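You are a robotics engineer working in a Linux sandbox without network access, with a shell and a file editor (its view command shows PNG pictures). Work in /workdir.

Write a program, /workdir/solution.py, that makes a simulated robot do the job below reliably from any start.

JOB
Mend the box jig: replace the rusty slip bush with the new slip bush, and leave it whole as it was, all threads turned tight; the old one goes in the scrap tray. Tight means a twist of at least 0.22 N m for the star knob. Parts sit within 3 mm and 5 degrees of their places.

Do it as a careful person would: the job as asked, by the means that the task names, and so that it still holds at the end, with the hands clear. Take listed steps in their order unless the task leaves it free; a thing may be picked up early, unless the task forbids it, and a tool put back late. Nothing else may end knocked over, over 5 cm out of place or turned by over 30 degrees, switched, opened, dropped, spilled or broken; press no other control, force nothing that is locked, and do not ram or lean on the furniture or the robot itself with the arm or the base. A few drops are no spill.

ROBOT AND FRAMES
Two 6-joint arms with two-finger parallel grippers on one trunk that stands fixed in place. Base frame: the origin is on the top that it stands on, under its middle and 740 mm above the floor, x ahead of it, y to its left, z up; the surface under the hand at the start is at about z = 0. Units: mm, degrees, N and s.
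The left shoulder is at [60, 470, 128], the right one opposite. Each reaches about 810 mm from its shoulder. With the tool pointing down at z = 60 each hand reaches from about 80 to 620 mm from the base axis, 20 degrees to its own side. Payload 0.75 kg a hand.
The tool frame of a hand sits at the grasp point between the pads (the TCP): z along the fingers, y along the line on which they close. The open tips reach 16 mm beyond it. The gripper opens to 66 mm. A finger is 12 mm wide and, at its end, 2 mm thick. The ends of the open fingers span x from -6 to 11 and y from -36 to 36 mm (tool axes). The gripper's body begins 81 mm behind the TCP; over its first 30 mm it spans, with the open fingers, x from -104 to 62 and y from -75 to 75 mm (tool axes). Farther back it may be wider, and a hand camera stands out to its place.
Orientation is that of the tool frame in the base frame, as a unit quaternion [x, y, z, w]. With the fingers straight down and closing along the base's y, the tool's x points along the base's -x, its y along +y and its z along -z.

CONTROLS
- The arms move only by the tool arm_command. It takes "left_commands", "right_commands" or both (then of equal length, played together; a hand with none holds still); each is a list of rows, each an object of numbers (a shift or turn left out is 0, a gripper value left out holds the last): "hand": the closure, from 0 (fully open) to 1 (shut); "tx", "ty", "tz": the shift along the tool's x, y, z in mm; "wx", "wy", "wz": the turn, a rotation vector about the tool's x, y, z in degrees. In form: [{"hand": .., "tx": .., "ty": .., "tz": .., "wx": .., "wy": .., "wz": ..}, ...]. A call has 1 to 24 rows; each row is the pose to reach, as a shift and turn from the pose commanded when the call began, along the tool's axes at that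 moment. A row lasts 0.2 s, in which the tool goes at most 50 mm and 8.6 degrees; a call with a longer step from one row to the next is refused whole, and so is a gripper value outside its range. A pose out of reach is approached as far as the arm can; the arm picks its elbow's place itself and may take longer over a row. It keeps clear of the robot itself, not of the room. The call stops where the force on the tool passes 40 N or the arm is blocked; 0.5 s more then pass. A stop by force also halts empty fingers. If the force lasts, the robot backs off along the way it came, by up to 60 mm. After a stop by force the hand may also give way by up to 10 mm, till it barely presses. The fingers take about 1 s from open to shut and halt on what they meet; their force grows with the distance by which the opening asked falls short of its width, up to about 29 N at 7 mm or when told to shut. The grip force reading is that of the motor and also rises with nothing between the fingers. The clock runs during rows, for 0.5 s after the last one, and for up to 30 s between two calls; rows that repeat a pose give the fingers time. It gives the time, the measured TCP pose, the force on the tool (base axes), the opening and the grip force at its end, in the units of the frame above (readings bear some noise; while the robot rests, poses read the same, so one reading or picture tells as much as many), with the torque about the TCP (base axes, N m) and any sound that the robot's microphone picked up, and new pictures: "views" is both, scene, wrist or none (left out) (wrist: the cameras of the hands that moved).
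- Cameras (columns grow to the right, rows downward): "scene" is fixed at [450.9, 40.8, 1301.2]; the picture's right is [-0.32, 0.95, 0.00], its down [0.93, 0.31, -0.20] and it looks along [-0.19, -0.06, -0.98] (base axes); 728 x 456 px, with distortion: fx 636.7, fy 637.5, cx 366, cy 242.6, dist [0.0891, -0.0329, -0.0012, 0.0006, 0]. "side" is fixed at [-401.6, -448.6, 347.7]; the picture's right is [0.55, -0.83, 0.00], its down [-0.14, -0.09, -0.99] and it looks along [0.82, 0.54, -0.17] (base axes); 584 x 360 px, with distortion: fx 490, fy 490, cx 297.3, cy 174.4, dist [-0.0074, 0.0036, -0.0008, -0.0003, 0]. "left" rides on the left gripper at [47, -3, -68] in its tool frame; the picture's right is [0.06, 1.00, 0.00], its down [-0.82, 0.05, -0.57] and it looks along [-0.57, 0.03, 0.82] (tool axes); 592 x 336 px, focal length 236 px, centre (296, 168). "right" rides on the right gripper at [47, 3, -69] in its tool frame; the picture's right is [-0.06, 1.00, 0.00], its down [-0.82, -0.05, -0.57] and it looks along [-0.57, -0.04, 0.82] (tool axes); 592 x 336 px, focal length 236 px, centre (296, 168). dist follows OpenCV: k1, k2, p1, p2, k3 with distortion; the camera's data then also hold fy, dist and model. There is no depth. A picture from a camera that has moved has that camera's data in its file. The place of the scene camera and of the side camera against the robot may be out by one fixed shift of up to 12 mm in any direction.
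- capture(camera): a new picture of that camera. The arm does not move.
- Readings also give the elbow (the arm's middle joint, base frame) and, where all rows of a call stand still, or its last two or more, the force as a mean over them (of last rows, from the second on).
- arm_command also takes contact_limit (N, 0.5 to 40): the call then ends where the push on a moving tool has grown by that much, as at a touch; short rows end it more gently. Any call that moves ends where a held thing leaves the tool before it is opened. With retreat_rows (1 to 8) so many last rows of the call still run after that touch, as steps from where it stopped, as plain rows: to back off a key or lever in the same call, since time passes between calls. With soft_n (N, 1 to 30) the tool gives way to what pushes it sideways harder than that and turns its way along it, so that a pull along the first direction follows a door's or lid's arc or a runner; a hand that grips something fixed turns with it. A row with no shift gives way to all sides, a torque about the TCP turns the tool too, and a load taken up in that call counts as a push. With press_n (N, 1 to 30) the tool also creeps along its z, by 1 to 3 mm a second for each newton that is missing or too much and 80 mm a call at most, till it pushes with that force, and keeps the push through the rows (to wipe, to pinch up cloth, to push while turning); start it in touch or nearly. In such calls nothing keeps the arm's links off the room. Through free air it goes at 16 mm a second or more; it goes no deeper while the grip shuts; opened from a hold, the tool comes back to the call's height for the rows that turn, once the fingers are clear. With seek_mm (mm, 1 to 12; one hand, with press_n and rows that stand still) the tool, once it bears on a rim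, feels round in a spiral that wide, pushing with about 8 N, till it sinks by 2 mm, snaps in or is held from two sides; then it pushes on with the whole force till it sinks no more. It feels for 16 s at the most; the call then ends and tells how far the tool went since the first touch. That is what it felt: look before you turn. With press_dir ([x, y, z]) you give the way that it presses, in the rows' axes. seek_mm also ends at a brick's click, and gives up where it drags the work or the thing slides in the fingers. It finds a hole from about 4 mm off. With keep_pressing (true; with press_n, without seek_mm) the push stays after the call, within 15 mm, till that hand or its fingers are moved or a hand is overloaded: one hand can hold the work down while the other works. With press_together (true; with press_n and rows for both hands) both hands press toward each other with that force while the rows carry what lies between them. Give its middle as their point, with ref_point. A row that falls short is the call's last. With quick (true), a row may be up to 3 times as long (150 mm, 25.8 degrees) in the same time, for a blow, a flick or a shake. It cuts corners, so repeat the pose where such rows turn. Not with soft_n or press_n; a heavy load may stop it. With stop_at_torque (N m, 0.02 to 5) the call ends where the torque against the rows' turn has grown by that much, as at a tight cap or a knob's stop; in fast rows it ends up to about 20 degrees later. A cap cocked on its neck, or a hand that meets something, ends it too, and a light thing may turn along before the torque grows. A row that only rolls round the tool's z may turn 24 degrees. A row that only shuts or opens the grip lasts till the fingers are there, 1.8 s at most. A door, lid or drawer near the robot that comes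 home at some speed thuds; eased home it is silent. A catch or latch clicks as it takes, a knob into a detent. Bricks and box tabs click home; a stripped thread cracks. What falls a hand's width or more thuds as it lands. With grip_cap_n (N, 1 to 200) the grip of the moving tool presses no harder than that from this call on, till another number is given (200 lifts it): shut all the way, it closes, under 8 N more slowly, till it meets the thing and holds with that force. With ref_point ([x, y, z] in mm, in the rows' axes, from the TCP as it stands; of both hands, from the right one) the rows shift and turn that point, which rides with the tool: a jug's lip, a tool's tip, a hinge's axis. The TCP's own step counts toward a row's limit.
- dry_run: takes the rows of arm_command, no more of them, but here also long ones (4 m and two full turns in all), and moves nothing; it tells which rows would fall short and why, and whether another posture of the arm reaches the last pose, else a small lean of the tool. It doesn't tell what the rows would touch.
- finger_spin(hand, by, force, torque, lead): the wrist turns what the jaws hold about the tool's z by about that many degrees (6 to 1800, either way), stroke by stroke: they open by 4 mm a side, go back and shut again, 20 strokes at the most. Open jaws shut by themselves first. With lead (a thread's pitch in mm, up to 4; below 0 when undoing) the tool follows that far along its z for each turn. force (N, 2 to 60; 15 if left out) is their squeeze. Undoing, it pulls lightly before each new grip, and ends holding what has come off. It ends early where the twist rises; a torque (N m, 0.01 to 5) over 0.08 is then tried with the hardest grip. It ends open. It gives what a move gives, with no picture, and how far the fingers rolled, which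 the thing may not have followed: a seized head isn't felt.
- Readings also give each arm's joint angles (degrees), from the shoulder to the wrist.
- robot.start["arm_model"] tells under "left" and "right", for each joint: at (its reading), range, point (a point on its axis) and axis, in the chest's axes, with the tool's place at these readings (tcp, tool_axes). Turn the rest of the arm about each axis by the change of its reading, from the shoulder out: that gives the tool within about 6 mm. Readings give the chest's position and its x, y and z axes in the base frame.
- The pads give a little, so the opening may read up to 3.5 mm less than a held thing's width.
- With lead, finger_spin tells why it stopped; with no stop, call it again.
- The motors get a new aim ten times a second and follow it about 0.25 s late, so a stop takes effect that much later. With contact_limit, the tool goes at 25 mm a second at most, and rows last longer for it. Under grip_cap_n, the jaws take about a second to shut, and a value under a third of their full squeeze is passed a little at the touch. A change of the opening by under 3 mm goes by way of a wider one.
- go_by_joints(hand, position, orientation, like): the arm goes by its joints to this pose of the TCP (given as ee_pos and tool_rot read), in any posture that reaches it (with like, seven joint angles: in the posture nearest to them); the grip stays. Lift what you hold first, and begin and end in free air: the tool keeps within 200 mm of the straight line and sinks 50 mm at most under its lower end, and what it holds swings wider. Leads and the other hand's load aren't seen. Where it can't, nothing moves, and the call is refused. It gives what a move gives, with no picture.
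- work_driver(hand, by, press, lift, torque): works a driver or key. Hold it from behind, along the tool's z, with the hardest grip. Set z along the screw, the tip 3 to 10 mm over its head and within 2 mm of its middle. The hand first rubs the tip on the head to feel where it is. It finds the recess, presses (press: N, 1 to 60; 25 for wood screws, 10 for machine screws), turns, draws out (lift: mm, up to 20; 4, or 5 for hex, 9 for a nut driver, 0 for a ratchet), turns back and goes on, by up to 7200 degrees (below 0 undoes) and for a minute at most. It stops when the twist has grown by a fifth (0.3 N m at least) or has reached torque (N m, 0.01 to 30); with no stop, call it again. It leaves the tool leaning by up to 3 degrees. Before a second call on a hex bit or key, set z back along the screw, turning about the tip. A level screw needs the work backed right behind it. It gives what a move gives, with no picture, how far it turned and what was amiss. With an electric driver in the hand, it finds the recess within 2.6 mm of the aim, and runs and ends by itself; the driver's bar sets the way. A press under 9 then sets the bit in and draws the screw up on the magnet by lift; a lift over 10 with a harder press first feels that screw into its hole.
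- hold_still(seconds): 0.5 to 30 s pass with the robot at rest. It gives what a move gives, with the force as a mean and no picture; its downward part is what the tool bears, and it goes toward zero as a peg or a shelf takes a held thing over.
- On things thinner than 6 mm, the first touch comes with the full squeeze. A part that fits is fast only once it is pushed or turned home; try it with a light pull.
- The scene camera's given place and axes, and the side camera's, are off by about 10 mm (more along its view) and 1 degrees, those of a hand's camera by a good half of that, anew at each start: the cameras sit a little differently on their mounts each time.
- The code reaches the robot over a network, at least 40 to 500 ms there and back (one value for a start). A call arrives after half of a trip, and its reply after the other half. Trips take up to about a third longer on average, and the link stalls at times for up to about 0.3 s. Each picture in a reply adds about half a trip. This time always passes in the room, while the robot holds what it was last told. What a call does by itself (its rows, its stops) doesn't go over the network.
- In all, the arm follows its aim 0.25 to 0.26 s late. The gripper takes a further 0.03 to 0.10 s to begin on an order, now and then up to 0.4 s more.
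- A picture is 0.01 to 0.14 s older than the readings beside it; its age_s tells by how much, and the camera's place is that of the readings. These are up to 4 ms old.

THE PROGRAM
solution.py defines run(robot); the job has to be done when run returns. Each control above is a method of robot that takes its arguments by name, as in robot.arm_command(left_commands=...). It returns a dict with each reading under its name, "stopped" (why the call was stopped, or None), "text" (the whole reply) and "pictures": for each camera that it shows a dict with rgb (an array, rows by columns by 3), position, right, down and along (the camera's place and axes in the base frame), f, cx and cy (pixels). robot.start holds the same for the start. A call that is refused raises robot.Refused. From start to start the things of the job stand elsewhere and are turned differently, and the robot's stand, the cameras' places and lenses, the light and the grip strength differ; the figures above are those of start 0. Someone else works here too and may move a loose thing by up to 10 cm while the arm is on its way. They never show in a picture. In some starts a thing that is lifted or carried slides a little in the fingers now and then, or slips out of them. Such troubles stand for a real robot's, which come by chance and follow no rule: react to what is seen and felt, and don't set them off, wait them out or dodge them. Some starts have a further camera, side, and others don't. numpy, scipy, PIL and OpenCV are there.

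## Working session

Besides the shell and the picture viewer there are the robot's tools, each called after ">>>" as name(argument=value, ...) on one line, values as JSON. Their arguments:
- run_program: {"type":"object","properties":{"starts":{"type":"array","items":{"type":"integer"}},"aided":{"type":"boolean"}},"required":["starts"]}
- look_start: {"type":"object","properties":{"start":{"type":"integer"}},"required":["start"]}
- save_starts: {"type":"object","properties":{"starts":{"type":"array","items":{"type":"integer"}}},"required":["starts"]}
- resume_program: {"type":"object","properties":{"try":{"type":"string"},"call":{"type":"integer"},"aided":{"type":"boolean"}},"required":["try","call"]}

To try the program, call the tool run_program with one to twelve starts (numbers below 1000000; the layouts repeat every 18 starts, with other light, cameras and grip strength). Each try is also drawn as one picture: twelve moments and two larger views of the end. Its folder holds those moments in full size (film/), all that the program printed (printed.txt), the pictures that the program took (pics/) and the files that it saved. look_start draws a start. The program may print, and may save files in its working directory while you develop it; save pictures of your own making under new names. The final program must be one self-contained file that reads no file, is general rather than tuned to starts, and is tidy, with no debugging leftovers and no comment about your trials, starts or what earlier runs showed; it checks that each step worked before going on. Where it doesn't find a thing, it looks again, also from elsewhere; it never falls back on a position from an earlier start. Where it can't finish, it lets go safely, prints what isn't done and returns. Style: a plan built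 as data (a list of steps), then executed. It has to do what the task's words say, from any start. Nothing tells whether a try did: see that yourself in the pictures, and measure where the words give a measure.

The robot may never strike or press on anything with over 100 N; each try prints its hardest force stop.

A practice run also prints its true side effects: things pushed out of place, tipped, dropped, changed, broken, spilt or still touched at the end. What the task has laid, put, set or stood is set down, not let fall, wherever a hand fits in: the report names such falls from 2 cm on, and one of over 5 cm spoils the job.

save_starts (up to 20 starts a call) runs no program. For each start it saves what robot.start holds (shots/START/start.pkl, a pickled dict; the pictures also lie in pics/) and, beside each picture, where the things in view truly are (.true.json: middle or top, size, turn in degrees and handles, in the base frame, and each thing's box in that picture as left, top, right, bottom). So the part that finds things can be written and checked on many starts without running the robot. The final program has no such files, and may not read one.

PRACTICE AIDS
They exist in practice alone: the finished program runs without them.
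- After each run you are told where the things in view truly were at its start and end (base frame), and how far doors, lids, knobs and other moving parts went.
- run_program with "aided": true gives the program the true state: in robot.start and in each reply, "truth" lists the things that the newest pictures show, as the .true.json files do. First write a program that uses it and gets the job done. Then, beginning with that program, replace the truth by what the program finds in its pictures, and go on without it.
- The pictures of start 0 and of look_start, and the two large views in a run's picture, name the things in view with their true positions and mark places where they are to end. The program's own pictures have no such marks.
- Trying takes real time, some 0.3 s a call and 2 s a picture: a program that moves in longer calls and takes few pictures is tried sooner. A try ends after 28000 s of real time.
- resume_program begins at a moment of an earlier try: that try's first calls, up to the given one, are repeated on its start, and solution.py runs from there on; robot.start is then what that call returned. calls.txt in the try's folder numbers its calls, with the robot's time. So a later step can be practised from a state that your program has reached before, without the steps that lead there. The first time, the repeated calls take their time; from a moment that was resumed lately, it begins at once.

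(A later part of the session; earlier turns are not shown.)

```bash
cd /workdir; cat dev/p4_things.py
```

```text
# ---------------------------------------------------------------- things

BUSH_ROW = (-72.0, -32.0, 32.0, 72.0)       # along the jig, from its stud
PINS = (-104.4, 104.4)
PITCH, THREAD_LENGTH = 1.25, 7.5
LOW = 22.0                                  # the height of small things on the bench
UPRIGHT = np.eye(4)
RESTING = (8, 8, 2, 0.5, 0.5, 15)           # the doubt about a thing that rests on the level
TUMBLED = (8, 8, 12, 15, 15, 15)            # and about one that rests anyhow
SURE, DOUBT = 0.47, 0.17                    # the likeness that proves a thing, and how much less is worth a look

Sighting = namedtuple("Sighting", "merit place")
by_merit = attrgetter("merit")


@dataclass(eq=False)
class Thing:
    """Something to be found; its frame has z up, and lies under its middle."""
    name: str
    shape: list
    colour: tuple
    half_size: tuple        # of its patch of colour, seen from above
    level: float            # the height of that patch
    rests: tuple            # the poses in which it lies still, each with the turn after which it looks alike

    @property
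    def sure(self):
        """The likeness that leaves no doubt; a colour that nothing else has needs less proof from edges."""
        return 0.36 if self.colour in (RUST, BLUE) else SURE


@dataclass(eq=False)
class Part(Thing):
    """A thing to be handled."""
    width: float            # between the pads
    waist: float            # the height at which the pads take it
    pad_offset: float       # of its axis along the tool's x
    across: tuple           # the tool's turns about that axis
    period: float           # the turn about its axis that makes no difference
    seat_level: float
    entry: float            # how far above its seat it meets the hole or the stud
    leeway: float           # how far the tool may lean from its axis when it is fitted

    @property
    def middle(self):
        return Z * self.shape[-1].high / 2


def bush(name, colour):
    shape = [Prism(circle(8), 0, 18, colour, [(4,)]), Prism(circle(12), 18, 34.9, colour),
             Prism(circle(10.75), 34.9, 36, colour, [(5.25,)])]
    rests = ((UPRIGHT, 0), (shift(-22, 0, 12) @ turn(Y, 90), 360), (shift(z=36) @ turn(Y, 180), 0))
    return Part(name, shape, colour, (12, 12), 26, rests, 23, 27.5, 3, (0,), 1, 44, 18, 36)


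def star(corners=60):
    angles = np.arange(corners) * 2 * np.pi / corners
    return circle(1, corners=corners) * (16.75 + 2.75 * np.cos(5 * angles))[:, None]


def bar_shape(foot):
    holes = [(6.35, 0, y) for y in BUSH_ROW] + [(3.1, 0, y) for y in PINS] + [(4.7, 0, 0)]
    return [Prism(rectangle(11, 113.8), foot, foot + 10, BLACK, holes)]


def jig_shape(empty=None, barred=True):
    """The jig with its bushes, but for one empty hole, and with or without its bar."""
    shape = [Prism(rectangle(60, 130), 0, 10, RED),
             Prism(rectangle(30, 117.6), 43.2, 62, GREY, [] if empty is None else [(8.15, 0, empty)])]
    shape += [Prism(rectangle(30, 15, 0, y), 10, 43, RED, traced=False) for y in (-100, 100)]
    shape += [Prism(circle(11.7, 0, y), 62, 80, METAL, [(5.2, 0, y)], traced=not barred)
              for y in BUSH_ROW if y != empty]
    shape += [Prism(circle(radius, 0, y, 12), 90 if barred else 62, top, METAL, traced=False)
              for radius, y, top in ((3, PINS[0], 95), (4, 0, 100), (3, PINS[1], 95))]
    return shape + bar_shape(80) if barred else shape


UNDER_PLATE = [Prism(rectangle(30, 85), 10, 43, RED)]       # no hand gets in there from above
OLD, NEW = BUSHES = bush("rusty slip bush", RUST), bush("new slip bush", METAL)
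SHANK_WIDTH, SHANK_WAIST = 15, 7
BAR = Part("keeper bar", bar_shape(0), BLACK, (11, 114), 8, ((UPRIGHT, 180), (shift(-5, 0, 11) @ turn(Y, 90), 180)),
           22, 11, 3, (90, 270), 360, 80, 20, 0)
KNOB = Part("star knob", [Prism(circle(9.7), 0, 6, METAL, [(4.3,)]), Prism(star(), 6, 24, BLUE, [(4.3,)])],
            BLUE, (16, 16), 18,
            ((UPRIGHT, 72), (shift(z=24) @ turn(Y, 180), 72), (shift(-6.3, 0, 5) @ turn(Y, 31.5), 360),
             *((shift(-15, 0, 17.1) @ turn(Y, 90) @ turn(Z, spin), 360) for spin in (18, -18))),
            33.5, 16, 0, (0, 36), 72, 90, 10, 0)
TRAY = Thing("scrap tray", [Prism(rectangle(53, 73), 0, 35, YELLOW, hollow=True)],
             YELLOW, (53, 73), 18, ((UPRIGHT, 180),))
JIG = Thing("jig", jig_shape() + [Prism(circle(19.5), 90, 114, BLUE, traced=False)],
            RED, (60, 130), 10, ((UPRIGHT, 180),))


def posture(place):
    """0 for a part that stands upright, 1 for one that lies, 2 for one on its head."""
    return int(round(angle_between(place[:3, 2], Z) / 90))


def askew(place):
    """Tells whether a part leans on something, rather than standing or lying level."""
    return abs(wrapped(angle_between(place[:3, 2], Z), 90)) > 6


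def spun_like(part, place, other):
    """Of the poses in which a part looks the same at this place, the one that is turned most like the other."""
    spin = yaw_of(inverse(place) @ other)
    return place @ turn(Z, spin - wrapped(spin, part.period))


def grips(part, place, target, leeway):
    """Poses of the tool on a part, with their costs; they lean about half way from its posture to the target's."""
    halfway = 45 * (posture(place) + posture(target))
    turns = part.across + (18, 54) * (part is KNOB and posture(place) == 1)
    pads = shift(-part.pad_offset, 0, -12 if posture(place) == 2 else -8)
    for offset, across, way in product(sorted(span(leeway, 12), key=abs), turns, (1, -1) if halfway % 180 else (1,)):
        lean = turn(Z, across) @ turn(Y, way * (halfway + offset))
        grip = shift(z=part.waist) @ lean @ pointing_down((0, 0, 0)) @ pads
        yield grip, 0.12 * abs(offset)
        if halfway == offset == 0 and part is not BAR:
            yield grip @ shift(z=-5), 4
        if part in BUSHES and posture(place) and posture(target):
            yield shift(z=SHANK_WAIST - part.waist) @ grip, 5 + 0.12 * abs(offset)
        if offset == 0 and posture(place) == posture(target) == 1:
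            yield from ((shift(*part.middle) @ lean @ pointing_down((0, 0, 0), yaw) @ pads, 6) for yaw in (90, -90))


def girth(part, grip):
    """What a part measures between the pads, which may also take it by its ends, or a bush by its shank."""
    if abs(grip[2, 1]) > 0.8:
        return 2 * part.middle[2]
    return SHANK_WIDTH if part in BUSHES and carry(grip, (part.pad_offset, 0, 8))[2] < 16 else part.width


def laid(part, spots, way, heading):
    """The poses in which a part can be put on some spots in one posture; if it lies, then best across the heading."""
    rest = next((rest for rest, _ in part.rests if posture(rest) == way), UPRIGHT)
    if posture(rest) != 1:
        return [spot @ rest for spot in spots]
    return [shift(*spot[:3, 3]) @ turn(Z, heading + yaw) @ shift(*rest[:3, 3]) @ turn(Y, 90)
            for spot in spots[:5] for yaw in (90, -90, 45, -45, 135, -135, 0, 180)]


def tumbles(part):
    """Turns that cover the ways in which a fallen part may have come to rest."""
    if part is BAR:
        return [turn(X, pitch) @ turn(Y, roll) for pitch, roll in grid(span(30, 10), np.arange(-60, 91, 30))]
    return [turn(Z, yaw) @ turn(Y, tilt) @ turn(Z, spin) for tilt in range(0, 181, 30)
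            for yaw in np.linspace(0, 360, int(1 + 11.5 * np.sin(np.radians(tilt))), endpoint=False)
            for spin in range(0, part.period, 24)]


def wide_parts(cells, radius):
    """The cells of a map that a disc reaches while it stays inside a patch, whose small holes do not count."""
    depth = ndimage.distance_transform_edt(ndimage.binary_closing(cells, np.ones((5, 5)))) * CELL
    return ndimage.distance_transform_edt(depth <= radius) * CELL <= radius if depth.max() > radius else depth < 0


def patches(shown, crowded, allowed, half_size):
    """The allowed places and turns at which an oblong best covers shown cells, with no crowded ones around it."""
    reach = span(norm(np.array(half_size)) + 16, CELL)
    offsets = grid(reach, reach)
    yaws = np.arange(-90, 90, 5.0) if half_size[0] != half_size[1] else np.zeros(1)

    def share(cells, stamp):
        weights = (stamp / stamp.sum()).reshape(len(reach), -1)
        return cv2.filter2D(cells.astype(np.float32), -1, weights, borderType=cv2.BORDER_CONSTANT).ravel()

    scores = []
    for yaw in yaws:
        beyond = (np.abs(offsets @ turn(Z, yaw)[:2, :2]) - half_size).max(1)
        scores.append(share(shown, beyond <= 0) * (1 - share(crowded, (beyond > 5) & (beyond <= 16))) ** 2)
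    best, turns = np.max(scores, 0) * allowed.ravel(), yaws[np.argmax(scores, 0)]
    least = max(0.1, 0.25 * best.max())
    for _ in range(8 if len(yaws) == 1 else 3):
        cell = best.argmax()
        if best[cell] > least:
            yield shift(*CELLS[cell]) @ turn(Z, turns[cell])
        best[norm(CELLS - CELLS[cell]) < 2.5 * half_size[0]] = 0


def coloured_spots(view, thing, floors, ignored=False):
    """Spots at which a thing's colour shows, on a map of the heights at which it may rest."""
    own = view.colours[thing.colour]
    for floor in np.unique(floors[np.isfinite(floors)]):
        shown, counted, foreign = (view.plan(mask, floor + thing.level) for mask in (own, own > ignored, ~view.ground))
        narrow, allowed = ~wide_parts(shown, thing.half_size[0] + 10), floors == floor
        if (counted & narrow & allowed).any():
            crowded = np.maximum(shown, 0.5 * foreign) * narrow
            for spot in patches(counted & narrow, crowded, allowed, thing.half_size):
                yield lifted(spot, floor)


def knob_face_agrees(view, frame):
    """Tells whether the knob's end face may have its colour: as blue as the rest on top, and steel below."""
    facing = unit(inverse(frame)[:3, 3] - KNOB.middle)[2]
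    inner, outer = (view.read(view.colours[BLUE], view.project(carry(frame, raised(circle(radius), z)))).mean()
                    for radius, z in ((7.2, 24 * (facing > 0)), (12.5, 24)))
    return abs(facing) < 0.35 or (inner > outer - 0.4 if facing > 0 else inner < 0.5)


def likeness(view, thing, fit):
    """From 0 to 1, how well a fit explains the edges and the colours that a picture shows."""
    if fit.count < 12:
        return 0.0
    cover, clear = view.cover(thing.shape, fit.pose), view.hidden == 0
    inside = (cv2.erode(cover, np.ones((5, 5), np.uint8)) > 0) & clear
    width = 2 * int(5 * view.focal[0] / max(fit.pose[2, 3], 50)) + 1
    around = (cv2.dilate(cover, np.ones((width, width), np.uint8)) > cover) & clear
    if inside.sum() < 20 or around.sum() < 20:
        return 0.0
    own = view.colours[thing.colour]
    ground = view.ground & ~own
    filled = min(1.0, own[inside].mean() / (0.1 if thing is KNOB else 0.3)) * np.sqrt(1 - ground[inside].mean())
    if thing is KNOB and not knob_face_agrees(view, fit.pose):
        filled *= 0.4
    apart = (1 - own[around].mean()) ** 3 if thing in (OLD, KNOB) else 0.7 + 0.3 * ground[around].mean()
    return fit.support * min(1.0, fit.count / 65) * filled * apart


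def fit_resting(view, thing, spot, rest, slide, sweep, doubt, tries):
    """Fit a thing that rests near a spot, sliding and turning it on the level."""
    pivot = inverse(view.camera) @ spot
    blur = max(1.2, 1.2 * view.focal[0] / norm(pivot[:3, 3]))
    steps = grid(span(slide, 3), span(slide, 3), [0], [0], [0], span(sweep, min(8, 300 / thing.half_size[1] / 1.5)))
    return view.locate(thing.shape, pivot @ rest, doubt, steps, pivot, blur=blur, tries=tries)


def streak(view, spot, yaws):
    """The sighting of a steel bush that lies: its flanks mirror the bench, but its back shows as a grey streak."""
    points = grid([0], span(16, 2), np.arange(-5, 42, 2))
    template = np.maximum(np.abs(points[:, 1]) - np.where(points[:, 2] < 18, 6, 9), np.abs(points[:, 2] - 18) - 18) < 1
    grey = cv2.GaussianBlur(view.colours[METAL].astype(np.float32), (0, 0), 1)
    lying, _ = NEW.rests[1]
    for steps in ((span(12, 3), span(12, 3), yaws), (span(3, 1), span(3, 1), span(10, 2.5))):
        spots = spot @ twists(grid(steps[0], steps[1], [0], [0], [0], steps[2]))
        seen = view.sample(grey, view.project(carry(inverse(view.camera) @ spots @ lying, points)))
        agreement = unit(seen - seen.mean(1, keepdims=True)) @ unit(template - template.mean())
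        spot = spots[agreement.argmax()]
    pixels = view.project(carry(inverse(view.camera) @ spot @ lying, points[template]))
    clear = (view.contains(pixels) & (view.read(view.hidden, pixels) == 0)).mean()
    return Sighting(2.5 * (agreement.max() - 0.6) * clear ** 2, spot @ lying)


def sighting(view, thing, fit):
    return Sighting(likeness(view, thing, fit), view.camera @ fit.pose)


def afloat(view, part, found, floors):
    """A sighting that has the part sunk into what is under it is drawn towards the camera, or else doubted."""
    middle = carry(found.place, part.middle)
    depth = read_map(floors, middle) + min(part.middle[2], 12) - middle[2]
    if askew(found.place) and 2 < depth < 20:
        ray = view.camera[:3, 3] - middle
        return Sighting(found.merit, shift(*ray * depth / ray[2]) @ found.place)
    return Sighting(found.merit * (0.7 if depth > 6 else 1), found.place)


def tumbled(view, part, spot):
    """The sighting of a part that is near a spot, turned anyhow."""
    centre = inverse(view.camera) @ lifted(spot, min(15, part.level))
    blur = max(1.2, 1.5 * view.focal[0] / norm(centre[:3, 3]))
    pivots = centre @ twists(grid(span(9, 3), span(9, 3), [0], [0], [0], span(6, 3) if part is BAR else [0]))
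    ranked = []
    for rest in tumbles(part):
        rest = rest @ shift(*-part.middle)
        edges = view.visible_edges(part.shape, centre @ rest, np.zeros_like(view.hidden))
        if len(edges.points) > 12:
            scores = view.rank(edges, pivots @ rest, blur)
            ranked.append((scores.max(), pivots[scores.argmax()], rest))
    fits = [view.locate(part.shape, pivot @ rest, TUMBLED, None, pivot)
            for _, pivot, rest in sorted(ranked, key=lambda entry: -entry[0])[:10]]
    return max((sighting(view, part, fit) for fit in fits), key=by_merit, default=Sighting(0.0, spot))


def track(view, thing, last):
    """The sighting of a thing that is still about where it was."""
    view = view.isolated(RUST) if thing is OLD else view
    spot, doubt = shift(*carry(last, Z * thing.level / 2)), TUMBLED if askew(last) else RESTING
    best = sighting(view, thing, fit_resting(view, thing, spot, inverse(spot) @ last, 9, 0, doubt, 2))
    if thing is NEW and posture(last) == 1:
        heading = np.degrees(np.arctan2(last[1, 2], last[0, 2]))
        return max(best, streak(view, shift(*carry(last, 22 * Z) - 12 * Z), heading + span(12, 12)), key=by_merit)
    return best


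def track_seated(view, part, last):
    """The sighting of a part on the jig, by as much of it as stands above the plate."""
    shown = replace(part, shape=[prism for prism in part.shape if part.seat_level + prism.low >= 62])
    spot, sweep = shift(*last[:3, 3]), 36 * (part is KNOB)
    fit = fit_resting(view, shown, spot, inverse(spot) @ last, 3, sweep, (2, 2, 4, 1, 1, 15 if sweep else 1), 3)
    return Sighting(fit.support * (likeness(view, shown, fit) > 0.2), view.camera @ fit.pose)


def search(view, thing, spots, doubt=RESTING, uneven=np.zeros(PLAN_SIZE, bool)):
    """Sightings of a thing near some spots, the likeliest first; on uneven ground it may be turned anyhow."""
    view = view.isolated(RUST) if thing is OLD else view
    best, oblong = [], thing.half_size[0] != thing.half_size[1]
    for spot in spots:
        found = [streak(view, spot, np.arange(0, 360, 15))] if thing is NEW else []
        for rest, period in thing.rests:
            yaws = np.arange(0, period, 45) if period == 360 else [0]
            slide, sweep = max(12, 0.35 * thing.half_size[0]), 6 if oblong else period / len(yaws) / 2
            fits = [fit_resting(view, thing, spot @ turn(Z, yaw), rest, slide, sweep, doubt, 3 if len(yaws) == 1 else 1)
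                    for yaw in yaws]
            found += [sighting(view, thing, fit) for fit in fits]
        best.append((max(found, key=by_merit), spot))
    best.sort(key=lambda entry: -entry[0].merit)
    found = [level for level, _ in best]
    for _, spot in best[:3]:
        close = norm(gap(spot, view.camera)[:3]) < 320
        if close and found[0].merit < 0.65 and read_map(uneven, spot[:3, 3]):
            leaning = tumbled(view, thing, spot)
            if leaning.merit > found[0].merit + 0.1:
                found.append(leaning)
    return sorted(found, key=by_merit, reverse=True)


# ---------------------------------------------------------------- room to move

def surface(shape, frame):
    return carry(frame, np.concatenate([prism.surface for prism in shape]))


# The rail, the housing and the camera of the hand, as boxes in the tool's frame.
HAND = (((-36, -77, -210), (36, 77, -81)), ((-104, -32, -210), (36, 32, -81)), ((30, -20, -210), (62, 20, -52)))
HAND_CORNERS = np.concatenate([grid(*zip(*box)) for box in HAND])


def outside_box(points, low, high):
    return np.maximum(np.subtract(low, points), points - high).max(1)


def room_for_hand(tool, obstacles, closed, opened):
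    """The gaps that are left around the fingers, over their travel, and around the rest of the hand."""
    points = carry(inverse(tool), obstacles[norm(obstacles - carry(tool, (0, 0, -90))) < 210])
    x, y, back = points[:, 0], np.abs(points[:, 1]), 16 - points[:, 2]
    fingers = np.max([-back, back - 97, closed / 2 - y, y - opened / 2 - 2 - 0.42 * back,
                      x - 9 - 0.19 * back, -1 - 0.38 * back - x], 0)
    body = np.min([outside_box(points, *box) for box in HAND], 0)
    return fingers.min(initial=99), body.min(initial=carry(tool, HAND_CORNERS)[:, 2].min())


def berth(tool, width, obstacles):
    """By how much the fingers can open beyond a width, and the gaps then left around them and the hand."""
    for play in (16, 12, 8):
        fingers, body = room_for_hand(tool, obstacles, width, width + play)
        if fingers > 1.5:
            break
    return play, fingers, body


def room_on_way(tool, obstacles, opening, load):
    """The least gap around the hand, and around the points of its load, which are in the tool's frame."""
    room = min(room_for_hand(tool, obstacles, 0, opening))
    if load is None:
        return min(room, tool[2, 3] - 16)
    near = carry(inverse(tool), obstacles[norm(obstacles - tool[:3, 3]) < 160])
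    return min(room, outside_box(near, load.min(0), load.max(0)).min(initial=carry(tool, load)[:, 2].min()))


def route(arm, goal, obstacles, load, cramped):
    """The stops on a short way to a pose that leaves room for the hand, and keeps its load over open ground."""
    def rooms(tools):
        return np.array([min(room_on_way(tool, obstacles, arm.opening, load), arm.elbow_room(tool)) for tool in tools])

    stops, postures, above = [arm.tool, goal], [arm.joints, arm.posture_for(goal, spare=1)], []
    if postures[1] is None:
        raise Trouble(f"a place is out of the {arm.side} hand's reach")
    for end, aside, rise in product((0, 1), np.r_[[(0, 0)], circle(95, corners=8)], (0, 20, 45, 80, 130, 190)):
        stop = arm.within_reach(shift(*aside, rise) @ stops[end])
        joints = arm.posture_for(stop, spare=2)
        if joints is not None and rooms([stop])[0] > 8:
            if norm(gap(stop, stops[end])[:2]) < 0.3 * rise:
                above.append((end, len(stops)))
            stops.append(stop)
            postures.append(joints)

    points, rolls = np.array(stops)[:, :3, 3], np.array(postures)[:, 5]
    lengths = norm(points[:, None] - points) + 0.3 * np.abs(rolls[:, None] - rolls) + 25
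    if load is not None:
        lengths *= 1 + 3 * share_over(near_to(obstacles, 18) | cramped, points)

    # Legs are checked only once they lie on the best way, and the unchecked ones grow dearer as the search goes on.
    # Straight up from either end is always free.
    costs, checked = 1.3 * lengths, np.zeros(lengths.shape, bool)
    for a, b in above:
        checked[a, b] = checked[b, a] = True
    for _ in range(300):
        totals, before = dijkstra(costs, indices=1, return_predecessors=True)
        if not np.isfinite(totals[0]):
            break
        way = [0]
        while way[-1] != 1:
            way.append(before[way[-1]])
        legs = [leg for leg in zip(way, way[1:]) if not checked[leg]]
        if not legs:
            return [stops[number] for number in way[1:]]
        for a, b in legs:
            room = rooms(tool for tool, _ in arm.line(postures[a], postures[b], 15))
            squeeze = (np.maximum(18 - room, 0) ** 2).sum() if room.min() > 2 else np.inf
            costs[a, b] = costs[b, a] = lengths[a, b] + squeeze
            checked[a, b] = checked[b, a] = True
        costs[~checked] *= 1.005
    raise Trouble(f"there is no clear way for the {arm.side} hand")


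def share_over(cells, points):
    """For each pair of points, how much of the line between them runs over the cells of a map."""
    shares = np.linspace(0, 1, 20)[:, None, None, None]
    lines = shares * points[:, None] + (1 - shares) * points
    return cells.flat[cell_of(lines.reshape(-1, 3))].reshape(lines.shape[:-1]).mean(0)


def way_out(part, place, obstacles):
    """The level shift that takes a part best clear of the obstacles beside it, or topples a bar that is on edge."""
    points = surface(part.shape, place)
    walls = KDTree(obstacles[obstacles[:, 2] > points[:, 2].min() + 3])
    ways = np.outer((-30, 30), place[:2, 2]) if part is BAR and posture(place) == 1 else circle(50, corners=16)
    return max(raised(ways, 0),
               key=lambda way: sum(np.sqrt(walls.query(points + share * way)[0].min()) for share in (0.2, 0.5, 1)))


def footprint(frame, half_x, half_y):
    """The cells of the bench under an oblong."""
    return (np.abs(carry(inverse(frame), raised(CELLS, 0))[:, :2]) < (half_x, half_y)).all(1).reshape(PLAN_SIZE)


def cell_of(points):
    index = np.round((points[:, :2] - CELLS[0]) / CELL).astype(int)
    return np.ravel_multi_index(index.T, PLAN_SIZE, mode="clip")


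def read_map(cells, point):
    return cells.flat[cell_of(point[None])[0]]


def near_to(points, distance):
    """The cells of the bench that lie within a distance of some points, as seen from above."""
    unmarked = np.ones(len(CELLS), bool)
    unmarked[cell_of(points)] = False
    return ndimage.distance_transform_edt(unmarked.reshape(PLAN_SIZE)) * CELL <= distance


class Bench:
    """Where the bench is bare, and how high the things stand that are no part of the job."""

    def __init__(self, shoulders):
        self.camera_rise = 0.0      # by how much the fixed camera is higher than it says
        self.bare = np.zeros(PLAN_SIZE, bool)
        self.tall = np.zeros(PLAN_SIZE, bool)
        self.standing = np.zeros((0, 3))
        robot = [Prism(circle(46), 0, 100, BLACK), Prism(circle(32), 100, 600, BLACK)]    # with the arms' own margin
        for x, y, _ in shoulders:
            robot += [Prism(circle(115, x - 45, y), 0, 20, BLACK), Prism(circle(65, x - 20, y), 20, 160, BLACK)]
        self.robot = surface(robot, UPRIGHT)
        self.under_robot = near_to(self.robot, 8)

    def learn(self, view, known):
        """Map the bench from a picture, but for the pixels of known things."""
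        pieces, _ = ndimage.label(ndimage.binary_opening(view.plan(view.colours[WOOD], 0), np.ones((4, 4))))
        self.bare |= (pieces > 0) & (np.bincount(pieces.ravel())[pieces] > (90 / CELL) ** 2)
        lit = view.plan(~view.colours[BLACK] & (known == 0), 0) & ~self.bare & ~self.under_robot
        wide = ndimage.binary_opening(ndimage.binary_closing(lit, np.ones((9, 9))) & ~self.bare, np.ones((14, 14)))
        clutter = ndimage.binary_dilation(wide, iterations=2) & ~self.bare

        # The small things are low; the wide ones may rise as steeply as the leaflet does from its foot.
        pieces, _ = ndimage.label(clutter)
        self.tall = clutter & (np.bincount(pieces.ravel())[pieces] > (140 / CELL) ** 2)
        heights = np.where(self.tall, np.minimum(2.1 * CELL * ndimage.distance_transform_edt(~self.bare), 270), LOW)
        clutter[::2], clutter[:, ::2] = False, False
        self.standing = np.c_[CELLS[clutter.ravel()], heights[clutter]]

    def block(self, place):
        """Note that something stands at a place that was taken for bare."""
        self.standing = np.r_[self.standing, surface([Prism(circle(15), 0, 35, GREY)], shift(*place[:2, 3]))]

    def cramped(self):
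        """The cells in which a hand has little room, for the tall things beside them."""
        return ndimage.binary_dilation(self.tall, iterations=25)

    def floors(self):
        """The bench's height in the cells in which a loose thing may be."""
        beyond = ((CELLS[:, 0] < -95) | (CELLS[:, 0] > 500)).reshape(PLAN_SIZE)
        return np.where(ndimage.binary_dilation(self.tall, iterations=3) | self.under_robot | beyond, np.nan, 0.0)
```

```bash
cd /workdir; cat dev/p5_job.py
```

```text
# ---------------------------------------------------------------- the job

Hold = namedtuple("Hold", "arm part grip")      # grip: the tool's pose in the part's frame
Option = namedtuple("Option", "merit place")
Choice = namedtuple("Choice", "merit arm grip place")
NO_OPTION = Option(-np.inf, None)
COMFORT = 20.0                                  # the merit of a pose with all the room that is wanted
LEAN = 48.0                                     # the leeway of the tool where a part is merely set down
STROKE = 288.0                                  # a whole number of the knob's ten gripping faces
ATTEMPTS = 6
MISHAPS = (Trouble, LookupError, ValueError)    # the latter two where a search or a fit comes up empty
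SNUG, TIGHT = 0.1, 0.32                         # twists on the knob in N m, beyond its free running


class Job:
    """What is known of the bench, and the skills that the plan's steps are made of."""

    def __init__(self, robot):
        self.link = Link(robot)
        self.arms = [Arm(self.link, side) for side in ("right", "left")]
        self.arm = self.arms[0]         # the one at work
        self.bench = Bench([arm.shoulder for arm in self.arms])
        self.jig = None
        self.hole = 0.0                 # where along the jig the rusty bush was found
        self.places = {}                # where each thing was last seen or put
        self.seated = {OLD, BAR, KNOB}
        self.hold = None
        self.lost_at = None             # where a thing was last missed
        self.failed = []                # poses of the tool from which a part could not be taken
        self.free_running = []          # the torques read while the knob ran freely

    # The jig and what is around it

    def seat_of(self, part):
        return self.jig @ shift(0, self.hole if part in (OLD, NEW) else 0, part.seat_level)

    def place_of(self, part):
        return self.arm.tool @ inverse(self.hold.grip) if self.hold and self.hold.part is part else self.places[part]

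    def jig_as_it_is(self, but=None):
        seated = self.seated - {but}
        return jig_shape(None if seated & {OLD, NEW} else self.hole, BAR in seated)

    def obstacles(self, but=None):
        in_hand = self.hold.part if self.hold else None
        things = [surface(thing.shape, place) for thing, place in self.places.items() if thing not in (but, in_hand)]
        jig = [] if self.jig is None else [surface(self.jig_as_it_is(but) + UNDER_PLATE, self.jig)]
        standing = self.bench.standing
        if but in self.places and but is not in_hand:
            standing = standing[norm(standing[:, :2] - self.places[but][:2, 3]) > 20]
        return np.concatenate([self.bench.robot + self.arm.error[6:], standing] + jig + things)

    def nearest_arm(self, place):
        return min(self.arms, key=lambda arm: norm(arm.shoulder - place[:3, 3]))

    def spots(self, part, towards, arms, openness=0.0):
        """Free places on the bench for a part: first those near a point, in the open and in easy reach of the arms."""
        free = self.bench.bare & ~near_to(self.obstacles(but=part), 12) & (CELLS[:, 0] > 0).reshape(PLAN_SIZE)
        depth = (ndimage.distance_transform_edt(free) * CELL).ravel()
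        length = part.half_size[1] - part.half_size[0]
        cells = np.flatnonzero(depth > part.half_size[0] + (14 if length else 26))
        found = []
        strain = sum(np.maximum(np.abs(norm(CELLS[cells] - arm.shoulder[:2]) - 380) - 160, 0) for arm in arms)
        costs = (norm(CELLS[cells] - towards[:2]) + 2 * np.maximum(170 - norm(CELLS[cells]), 0)
                 + 6 * strain - openness * np.minimum(depth[cells], 100))
        for cell in cells[np.argsort(costs)][::4]:
            if len(found) < 16 and all(norm(CELLS[cell] - spot[:2, 3]) > 45 for spot in found):
                for yaw in (0, 20, -20, 45, -45, 65, -65) if length else (0,):
                    spot = shift(*CELLS[cell]) @ turn(Z, yaw)
                    if depth[cell_of(carry(spot, span(length, 6)[:, None] * Y))].min() > part.half_size[0] + 8:
                        found.append(spot)
                        break
        return found

    # Seeing

    def look(self):
        """A picture from the hand at work, whose errors are learnt anew where the jig is in it."""
        arm = self.arm
        view = arm.look()
        hidden = view.hidden.copy()
        if self.hold:
            hidden |= view.cover(self.hold.part.shape, inverse(self.hold.grip @ arm.mount))
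        if KNOB in self.seated:
            hidden |= view.cover([Prism(circle(20), 90, 122, BLUE)], inverse(view.camera) @ self.jig)
        searches = [((2.5, 2.5, 2.5, 0.5, 0.5, 0.5), None),
                    ((4, 4, 4, 1, 1, 1), grid(span(9, 3), span(9, 3), span(4, 4), [0], [0], [0]))]
        if not arm.calibrated:
            searches = [((15, 15, 15, 3, 3, 3), grid(span(56, 4), span(56, 4), span(12, 12), [0], [0], span(6, 3)))]
        for doubt, steps in searches:
            fit = view.locate(self.jig_as_it_is(), inverse(view.camera) @ self.jig, doubt, steps,
                              inverse(arm.mount) if arm.calibrated else None, hidden, blur=2.5)
            if fit.support > 0.66 and fit.count > (110 if arm.calibrated else 250):
                spread = 12 * np.linalg.inv(fit.firmness) if arm.calibrated else np.zeros((6, 6))
                if np.diag(spread)[:3].max() > 2 ** 2:
                    break
                for _ in range(1 if arm.calibrated else 2):
                    arm.learn_pose(self.jig @ inverse(arm.mount @ fit.pose), spread)
                view.camera, arm.calibrated = arm.tool @ arm.mount, True
                break
        return view

    def overview(self):
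        """A picture from the fixed camera, with both arms out of its way."""
        for arm in self.arms:
            self.park(arm)
        view = View(self.link.call("capture", camera="scene")["pictures"]["scene"])
        view.camera = lifted(view.camera, self.bench.camera_rise)
        return view

    def floors(self, part):
        """The map of the heights at which a loose part may rest."""
        floors = self.bench.floors()
        if TRAY in self.places:
            floors[footprint(self.places[TRAY], *TRAY.half_size)] = 4
        floors[footprint(self.jig, 60, 130)] = 10
        floors[footprint(self.jig, 30, 118)] = 62
        for y in BUSH_ROW:
            floors[footprint(self.jig @ shift(0, y), 10, 10)] = 62 if y == self.hole else 80
        if BAR in self.seated or part is BAR:
            floors[footprint(self.jig, 14, 114)] = 90
        return floors

    def sightings(self, view, thing):
        """Where in a picture a loose thing may be, on the bench or fallen on something; the likeliest place first."""
        if thing is TRAY:
            return search(view, thing, coloured_spots(view, thing, self.bench.floors()))
        floors = self.floors(thing)
        uneven = near_to(self.obstacles(but=thing), 30) & (self.lost_at is not None)
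        if thing is NEW:
            steel = view.cover(self.jig_as_it_is()[1:], inverse(view.camera) @ self.jig)
            spots = [*coloured_spots(view, thing, np.where(floors < 62, floors, np.nan), steel),
                     *self.grey_spots(view, floors)]
            uneven &= floors >= 62
        else:
            spots = coloured_spots(view, thing, floors)
        found = search(view, thing, spots, uneven=uneven)
        return sorted((afloat(view, thing, one, floors) for one in found), key=by_merit, reverse=True)

    def grey_spots(self, view, floors):
        """Spots near the latest loss on which steel does not show by its colour: the jig's plate and low clutter."""
        for offset in grid(span(40, 20), span(40, 20), [0]) if self.lost_at is not None else ():
            spot = self.lost_at + offset
            spot[2] = read_map(floors, spot) or LOW * ~read_map(self.bench.bare, spot)
            seen = carry(inverse(view.camera), spot)
            if spot[2] >= LOW and norm(seen) < 320 and view.contains(view.project(seen)):
                yield shift(*spot)

    def note(self, thing, sightings, least):
        """Note the place of the best sighting, if it is good enough; tells whether it is."""
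        merit, place = max(sightings, key=by_merit, default=Sighting(0, None))
        if merit > least:
            self.places[thing] = place
        return merit > least

    def sight(self, thing, benefit=DOUBT):
        """Look for a thing from where the hand is, with some benefit of the doubt; tells whether it was seen."""
        view, last = self.look(), self.places[thing]
        if thing in self.seated:
            return self.note(thing, [track_seated(view, thing, last)], 0.42)
        still = track(view, thing, last)
        if askew(still.place):
            still = still._replace(place=afloat(view, thing, still, self.floors(thing)).place)
        if still.merit < SURE + DOUBT - benefit:
            near = [found for found in self.sightings(view, thing) if norm(gap(found.place, last)[:3]) < 150]
            if self.note(thing, near, max(thing.sure, still.merit + 0.1)):
                return True
        return self.note(thing, [still], thing.sure - benefit)

    def miss(self, thing, point):
        self.places.pop(thing, None)
        self.seated.discard(thing)
        self.lost_at = point * (1, 1, 0)

    def stand_over(self, point, height):
        """Bring the camera of a free hand over a point; tells whether one could get there."""
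        for arm in sorted(self.arms, key=lambda arm: norm(arm.shoulder - point) + 120 * (arm is not self.arm)):
            if self.vantage(arm, point, height) is not None:
                self.use(arm)
                stance = self.vantage(arm, point, height)       # anew, now that the arm knows its errors
                if stance is not None:
                    arm.set_fingers(FULL_OPENING)
                    self.travel(stance)
                    return True
        return False

    def views_of_bench(self):
        """Pictures from over the place of the latest loss, from the fixed camera, then from all over the bench."""
        middle = self.jig[:3, 3] if self.lost_at is None else self.lost_at
        if self.lost_at is not None and self.stand_over(middle, 210):
            yield self.look()
        yield self.overview()
        for point in sorted(grid((100, 220, 340), np.arange(-540, 400, 180), [0]), key=lambda p: norm(p - middle)):
            if self.stand_over(point, 210):
                yield self.look()

    def fell_back(self, part):
        """Tells whether a part that was lost over its seat has dropped into it."""
        seat = lifted(self.seat_of(part), THREAD_LENGTH * (part is KNOB))
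        if norm(self.lost_at[:2] - seat[:2, 3]) > 70 or not self.stand_over(seat[:3, 3], part.waist + 50):
            return False
        self.places[part] = seat
        self.seated.add(part)
        if not self.sight(part) or norm(gap(self.places[part], seat)[:3]) > 5:
            self.miss(part, self.lost_at)
        return part in self.seated

    def find(self, thing):
        """Seek a loose thing all over the bench, and then once more with less proof asked of it."""
        if thing is not TRAY and self.lost_at is not None and self.fell_back(thing):
            return
        for benefit in (0, DOUBT / 2):
            tried = []
            for view in self.views_of_bench():
                for merit, place in self.sightings(view, thing)[:4]:
                    point = place[:3, 3]
                    if merit > thing.sure - DOUBT and all(norm(point - other) > 25 for other in tried):
                        tried.append(point)
                        if self.confirm(thing, place, benefit):
                            return
        raise Lost(f"the {thing.name} is nowhere to be seen")

    def confirm(self, thing, place, benefit):
        """Tells whether a close look shows a thing at about this place."""
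        self.places[thing] = place
        if self.stand_over(place[:3, 3], 90 + thing.half_size[1]) and self.sight(thing, benefit):
            self.lost_at = None
        else:
            del self.places[thing]
        return thing in self.places

    def check_load(self):
        if self.hold and self.arm.opening < 0.6 * girth(self.hold.part, self.hold.grip):
            part, self.hold = self.hold.part, None
            self.miss(part, self.arm.tool[:3, 3])
            raise Trouble(f"the {part.name} has slipped out of the fingers")

    def see_grip(self):
        """See how the part sits in the hand."""
        self.check_load()
        arm, part, grip = self.hold
        view, pivot = self.look(), inverse(arm.mount) @ shift(part.pad_offset, 0, 8)
        view.hidden = cv2.erode(view.hidden, np.ones((17, 17), np.uint8))
        doubt = (2.5, 0.4, 2.5, 0.7, 4, 8 if part is KNOB else 0.7)
        fit = view.locate(part.shape, inverse(grip @ arm.mount), doubt, None, pivot)
        if fit.support < 0.68:
            steps = grid(span(14, 2), [0], span(10, 2), [0], span(28, 4), [0])
            other = view.locate(part.shape, inverse(grip @ arm.mount), doubt, steps, pivot)
            fit = other if other.support > fit.support + 0.1 else fit
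        if fit.support > 0.45:
            self.hold = Hold(arm, part, inverse(arm.mount @ fit.pose))

    # Moving

    def option(self, arm, part, grip, places, obstacles, roll=0.0):
        """The best of some places, and of the turns about the part's axis, for a hand with this grip."""
        best, width = NO_OPTION, girth(part, grip)
        tips = carry(grip, grid((-1, 9), (-width / 2 - 8, width / 2 + 8), [16]))
        for number, place in enumerate(places):
            floor = surface(part.shape, place)[:, 2].min()
            for spun in (place @ turn(Z, spin) for spin in np.arange(0, 360, max(part.period, 15))):
                tool = spun @ grip
                cost = 0.3 * number + 25 * max(0, abs(tool[2, 1]) - 0.1)
                if tool[2, 2] > -0.45 or abs(tool[2, 1]) > 0.5 or carry(spun, tips)[:, 2].min() < floor - 1.5:
                    continue
                raised_tool = lifted(tool, part.entry + 12)
                cost += 0.15 * arm.strain(tool) + sum(8 for other in self.failed if norm(gap(tool, other)) < 25)
                if norm(arm.to_wrist(raised_tool)) > 595 or COMFORT - cost <= best.merit:
                    continue
                play, fingers, body = berth(tool, width, obstacles)
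                merit = min(fingers, 8) + 0.5 * min(body, 24) - 0.5 * (16 - play) - cost
                if min(fingers, body) < 0.5 or merit <= best.merit:
                    continue
                joints = arm.posture_for(tool)
                if joints is not None and arm.posture_for(raised_tool) is not None:
                    merit -= 0.004 * abs(joints[5] - roll) + 0.1 * max(0, abs(joints[5] - roll) - 125, 35 - joints[4])
                    best = max(best, Option(merit, spun), key=by_merit)
            if best.merit > COMFORT - 1 - 0.3 * number:
< truncated lines 281-435 >
...place, stations = self.places[part], []

            # A part that is found again where a close look missed it is merely hard to see from there.
            trusted = missed_at is not None and norm(missed_at[:2] - place[:2, 3]) < 12
            way = posture(place)
            choice = self.choose(part, targets(), leeway) if way == posture(targets()[0]) else None
            for next_way in dict.fromkeys((max(way - 1, 0), way)):
                if choice is None:
                    stations = self.resting_places(part, next_way, (place if way else targets()[0])[:3, 3])
                    choice = self.choose(part, stations, LEAN)
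            if choice is None:
                self.nudge(part)
                continue
            reach_known = choice.arm.calibrated
            self.use(choice.arm)
            if not reach_known:
                continue
            self.failed.append(choice.place @ choice.grip)
            if self.pick(part, choice.grip, choice.place, trusted):
                self.failed.clear()
                if not stations:
                    return
                self.set_down(stations)
        raise Trouble(f"the {part.name} could not be taken up")

    def carry_over(self, targets, height, roll=None):
        """Bring the part in the hand over the best of the targets, and tell which that is."""
        arm, part, grip = self.hold
        place = self.option(arm, part, grip, targets, self.obstacles(), arm.joints[5] if roll is None else roll).place
        if place is None:
            raise Trouble(f"the {part.name} sits too badly in the hand to be placed")
        self.travel(arm.within_reach(lifted(place @ grip, height)))
        self.see_grip()
        return place

    def lower(self, place):
        """Lower the part in the hand until it rests; tells whether that is at its place."""
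        for height, pace in ((8, 10), (-3, 2.5), (-7, 2.5), (-11, 2.5), (-15, 2.5), (-19, 2.5)):
            goal = lifted(place @ self.hold.grip, height)
            went = self.arm.move(goal, pace=pace, free=height > 0)
            self.check_load()
            if not went or height < 0 and self.arm.bears_above(lifted(goal, -1)):
                break
        return self.height_over(place) < 10 and went

    def set_down(self, targets):
        place, part = self.carry_over(targets, 35), self.hold.part
        if not self.lower(place):
            self.bench.block(place)
            raise Trouble(f"something is in the way of the {part.name}")
        self.places[part] = place
        self.arm.relax()
        self.let_go(45)
        if not self.sight(part):
            self.miss(part, place[:3, 3])
            self.find(part)

    def put_in(self, part, floor=0.0, roll=0.0):
        """Lower the part in the hand into its hole or over its stud, down to some height above its seat."""
        seat = self.carry_over([self.seat_of(part)], part.entry + 16, roll)
        for _ in range(3):
            self.settle(lifted(seat @ self.hold.grip, part.entry + 6), 1.0, pace=4)
            if self.feed(seat, floor):
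                self.places[part] = lifted(seat, floor)
                return
            self.go(lifted(self.arm.tool, part.entry + 16 - self.height_over(seat)), pace=4, free=False)
            self.see_grip()
        raise Trouble(f"the {part.name} does not go into its place")

    def feed(self, seat, floor):
        """Lower the part step by step, feeling round where it bears on a rim; tells whether it got down."""
        arm, part, grip = self.hold
        line, seeks = seat @ grip, 0
        for _ in range(8):
            aim = max(min(self.height_over(seat) - 6, part.entry - 4), floor - 3)
            self.go(lifted(line, aim), pace=2, free=False)
            if aim < floor and self.height_over(seat) < floor + min(2.5, (part.entry - floor) / 2):
                return True
            if arm.bears_above(lifted(line, aim)):
                seeks += 1
                if seeks > 2:
                    break
                arm.seek(7)
                line = lifted(arm.tool, -self.height_over(seat))
        return False

    def height_over(self, seat):
        return self.place_of(self.hold.part)[2, 3] - seat[2, 3]

    # The knob on its stud

    def grip_knob(self, roll):
        """Shut the fingers on two faces of the knob, with the wrist at about this roll; tells how high the knob is."""
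        grip, _ = next(grips(KNOB, UPRIGHT, UPRIGHT, 0))

        def stance():
            frames = [shift(*self.places[KNOB][:3, 3]) @ turn(Z, yaw_of(self.places[KNOB]) + spin) @ grip
                      for spin in range(0, 360, 36)]
            rolls = [self.arm.posture_for(frame) for frame in frames]
            return frames[np.argmin([np.inf if joints is None else abs(joints[5] - roll) for joints in rolls])]

        self.arm.set_fingers(KNOB.width + 16)
        if norm(gap(stance(), self.arm.tool)[:3]) > 12:
            self.travel(self.arm.within_reach(lifted(stance(), 24)))
        else:
            self.go(stance())
        if not self.sight(KNOB):
            self.let_go()
            raise Trouble("the star knob is not to be seen on its stud")
        miss = gap(stance(), self.arm.tool)
        if norm(miss[:2]) > 1 or abs(miss[2]) > 2.5 or abs(miss[5]) > 2:
            self.settle(stance(), 1.2)
        self.arm.set_fingers(0)
        if abs(self.arm.opening - KNOB.width) > 4:
            raise Trouble("the fingers have missed the star knob")
        return self.places[KNOB][2, 3] - KNOB.seat_level

    def turn_knob(self, angle, **options):
        """Turn the gripped knob, clockwise down its thread; tells whether it went all the way."""
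        before = self.arm.joints[5]
        went = self.arm.roll(angle, advance=PITCH * angle / 360, **options)
        turned = self.arm.joints[5] - before
        self.places[KNOB] = moved(self.places[KNOB], np.array([0, 0, -PITCH * turned / 360, 0, 0, -turned]))
        return went

    def knob_comes_off(self):
        """Try the gripped knob with a light pull."""
        start = self.arm.tool
        self.go(lifted(start, 7), pace=2, free=False)
        if self.arm.tool[2, 3] > start[2, 3] + 3:
            return True
        self.go(lifted(start, -1), pace=2, free=False)
        return False

    def arm_for_knob(self):
        return min(self.arms, key=lambda arm: max(norm(arm.to_wrist(pointing_down(carry(self.jig, 140 * Z)))), 565)
                   + 5 * (arm is not self.arm))

    # The steps of the plan

    def survey(self):
        view = self.overview()
        found = search(view, JIG, coloured_spots(view, JIG, np.zeros(PLAN_SIZE)), (15, 15, 10, 1, 1, 5))
        if not found or found[0].merit < SURE - DOUBT:
            raise Trouble("the jig is not to be seen")
        jig = found[0].place
        self.bench.camera_rise -= jig[2, 3]
        view.camera = lifted(view.camera, -jig[2, 3])
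        self.jig = shift(*jig[:2, 3]) @ turn(Z, yaw_of(jig))
        self.places.update({part: self.seat_of(part) for part in (BAR, KNOB)})
        self.bench.learn(view, view.cover(JIG.shape, inverse(view.camera) @ self.jig) | view.colours[YELLOW])
        self.note(TRAY, self.sightings(view, TRAY), SURE)

    def undo_knob(self):
        self.use(self.arm_for_knob())
        for _ in range(14):
            if KNOB not in self.seated:
                return
            height = self.grip_knob(STROKE / 2)
            if not self.turn_knob(-STROKE):
                raise Trouble("the star knob does not turn")
            grip = inverse(self.places[KNOB]) @ self.arm.tool
            if height > THREAD_LENGTH - 1.7 and self.knob_comes_off():
                self.seated.discard(KNOB)
                self.lift_out(KNOB, grip)
        raise Trouble("the star knob does not come off its thread")

    def set_aside(self, part):
        def targets():
            middle = self.jig[:3, 3]
            return self.spots(part, middle - 60 * X + 100 * unit(self.arm.shoulder - middle), [self.arm])

        if not self.hold:
            self.fetch(part, targets)
        self.set_down(targets())

    def find_rusty(self):
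        for height in (150, 190, 120):
            if not self.stand_over(self.jig[:3, 3] - 10 * X, height):
                continue
            view = self.look()
            jig = inverse(view.camera) @ self.jig
            tops = [view.project(carry(jig, raised(circle(8.5, 0, y), 80))) for y in BUSH_ROW]
            rust = [(view.read(view.colours[RUST], top) & view.contains(top)).mean() for top in tops]
            if max(rust) > 0.5:
                self.hole = BUSH_ROW[np.argmax(rust)]
                self.places[OLD] = self.seat_of(OLD)
                return
        raise Trouble("no bush looks rusty")

    def tray_places(self):
        if TRAY not in self.places:
            self.find(TRAY)
        tray = shift(*self.places[TRAY][:2, 3], 4) @ turn(Z, yaw_of(self.places[TRAY]))
        spots = [tray @ shift(x, y) for x, y in ((0, 0), (0, -30), (0, 30), (-15, -35), (-15, 35))]
        return laid(OLD, spots, posture(self.place_of(OLD)), yaw_of(tray))

    def scrapped(self):
        if OLD not in self.places or TRAY not in self.places:
            return False
        middle = carry(inverse(self.places[TRAY]) @ self.places[OLD], 18 * Z)
        return (np.abs(middle[:2]) < TRAY.half_size).all() and middle[2] < 30

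    def scrap(self):
        if OLD not in self.places:
            self.find(OLD)
        if self.scrapped():
            return
        self.fetch(OLD, self.tray_places)
        for height in (80, 130, 190):
            place = self.carry_over(self.tray_places(), height)
            if self.sight(TRAY):
                break
        else:
            self.miss(TRAY, place[:3, 3])
            raise Trouble("the scrap tray has gone")
        self.set_down(self.tray_places())
        self.sight(TRAY)
        if not self.scrapped():
            raise Trouble("the rusty bush is not in the tray")

    def fit(self, part):
        if part not in self.places:
            self.find(part)
        if part not in self.seated:
            self.fetch(part, lambda: [self.seat_of(part)], part.leeway)
            self.put_in(part)
            self.seated.add(part)
            self.let_go()
        if not self.sight(part) or norm(gap(self.places[part], self.seat_of(part))[:3]) > 3:
            self.miss(part, self.seat_of(part)[:3, 3])
            raise Trouble(f"the {part.name} is not to be seen in its place")

    def start_knob(self):
        self.fetch(KNOB, lambda: [self.seat_of(KNOB)], KNOB.leeway)
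        self.put_in(KNOB, THREAD_LENGTH, -STROKE / 2)
        self.turn_knob(STROKE / 2 - self.arm.joints[5], pace=12.5, stop_at_torque=0.15)
        if self.knob_comes_off():
            raise Trouble("the star knob has not caught its thread")
        self.seated.add(KNOB)
        self.hold = None

    def tighten(self):
        arm, twists_read = self.arm, [0.0]
        for _ in range(14):
            height = self.grip_knob(-STROKE / 2)
            while arm.joints[5] < STROKE / 2 - 6:
                rest = STROKE / 2 - arm.joints[5]
                if max(twists_read) < SNUG and self.turn_knob(rest, pace=12.5, stop_at_torque=0.12):
                    if height > 2.5:
                        self.free_running.append(arm.torque)
                        break
                else:
                    self.turn_knob(4)
                twists_read.append(arm.torque - np.median(self.free_running or [0.1]))
                if min(twists_read[-2:]) > TIGHT:
                    self.let_go()
                    if not self.sight(KNOB) or self.places[KNOB][2, 3] > KNOB.seat_level + 2.5:
                        raise Trouble("the star knob is not down on the bar")
                    return
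        raise Trouble("the star knob does not come tight")

    def finish(self):
        """Take both hands clear, and see that the rusty bush is still in the tray."""
        view = self.overview()
        tray = view.cover(TRAY.shape, inverse(view.camera) @ self.places.get(TRAY, self.jig)) > 0
        if (view.colours[RUST] & tray).sum() < 12:
            self.miss(OLD, self.tray_places()[0][:3, 3])
            self.scrap()
            self.overview()

    # When a step goes wrong

    def recover(self):
        """Get the hand at work free, with what it holds set down on the bench."""
        if self.hold:
            self.check_load()
            self.go(self.arm.within_reach(lifted(self.arm.tool, 20)), pace=5, free=False)
            part, place = self.hold.part, self.place_of(self.hold.part)
            as_held = lifted(shift(*-place[:3, 3]) @ place, place[2, 3] - surface(part.shape, place)[:, 2].min())
            self.set_down(self.resting_places(part, posture(place), place[:3, 3])
                          + [shift(*spot[:3, 3]) @ as_held for spot in self.spots(part, place[:3, 3], [self.arm])])
        elif self.arm.tool[2, 3] < 150:
            self.let_go()

    def attempt(self, step):
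        """Do a step, beginning it anew after a mishap; tells whether it is done."""
        for count in range(ATTEMPTS):
            try:
                if count:
                    self.recover()
                step.skill(self, *step.arguments)
                return True
            except MISHAPS as mishap:
                print(f"Trying to {step.aim}: {mishap}.")
                if isinstance(mishap, Lost):
                    break
        return False

    def withdraw(self):
        """Put down what is in the hand, right below it if nowhere else, and take the hands clear."""
        with suppress(*MISHAPS):
            self.recover()
        with suppress(*MISHAPS):
            if self.hold:
                place = self.place_of(self.hold.part)
                self.lower(lifted(place, -surface(self.hold.part.shape, place)[:, 2].min()))
                self.let_go()
        for arm in self.arms:
            with suppress(*MISHAPS):
                self.park(arm)


Step = namedtuple("Step", "aim skill arguments")
PLAN = [
    Step("find the jig and the tray", Job.survey, ()),
    Step("find the new bush", Job.find, (NEW,)),
    Step("undo the star knob", Job.undo_knob, ()),
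    Step("set the star knob aside", Job.set_aside, (KNOB,)),
    Step("set the keeper bar aside", Job.set_aside, (BAR,)),
    Step("find the rusty bush", Job.find_rusty, ()),
    Step("put the rusty bush in the scrap tray", Job.scrap, ()),
    Step("fit the new bush", Job.fit, (NEW,)),
    Step("put the keeper bar back", Job.fit, (BAR,)),
    Step("start the star knob on its thread", Job.start_knob, ()),
    Step("turn the star knob tight", Job.tighten, ()),
    Step("take the hands clear", Job.finish, ()),
]


def run(robot):
    job = Job(robot)
    for number, step in enumerate(PLAN):
        if not job.attempt(step):
            job.withdraw()
            print("Not done: " + "; ".join(step.aim for step in PLAN[number:]) + ".")
            return
    print("The jig is mended.")
```

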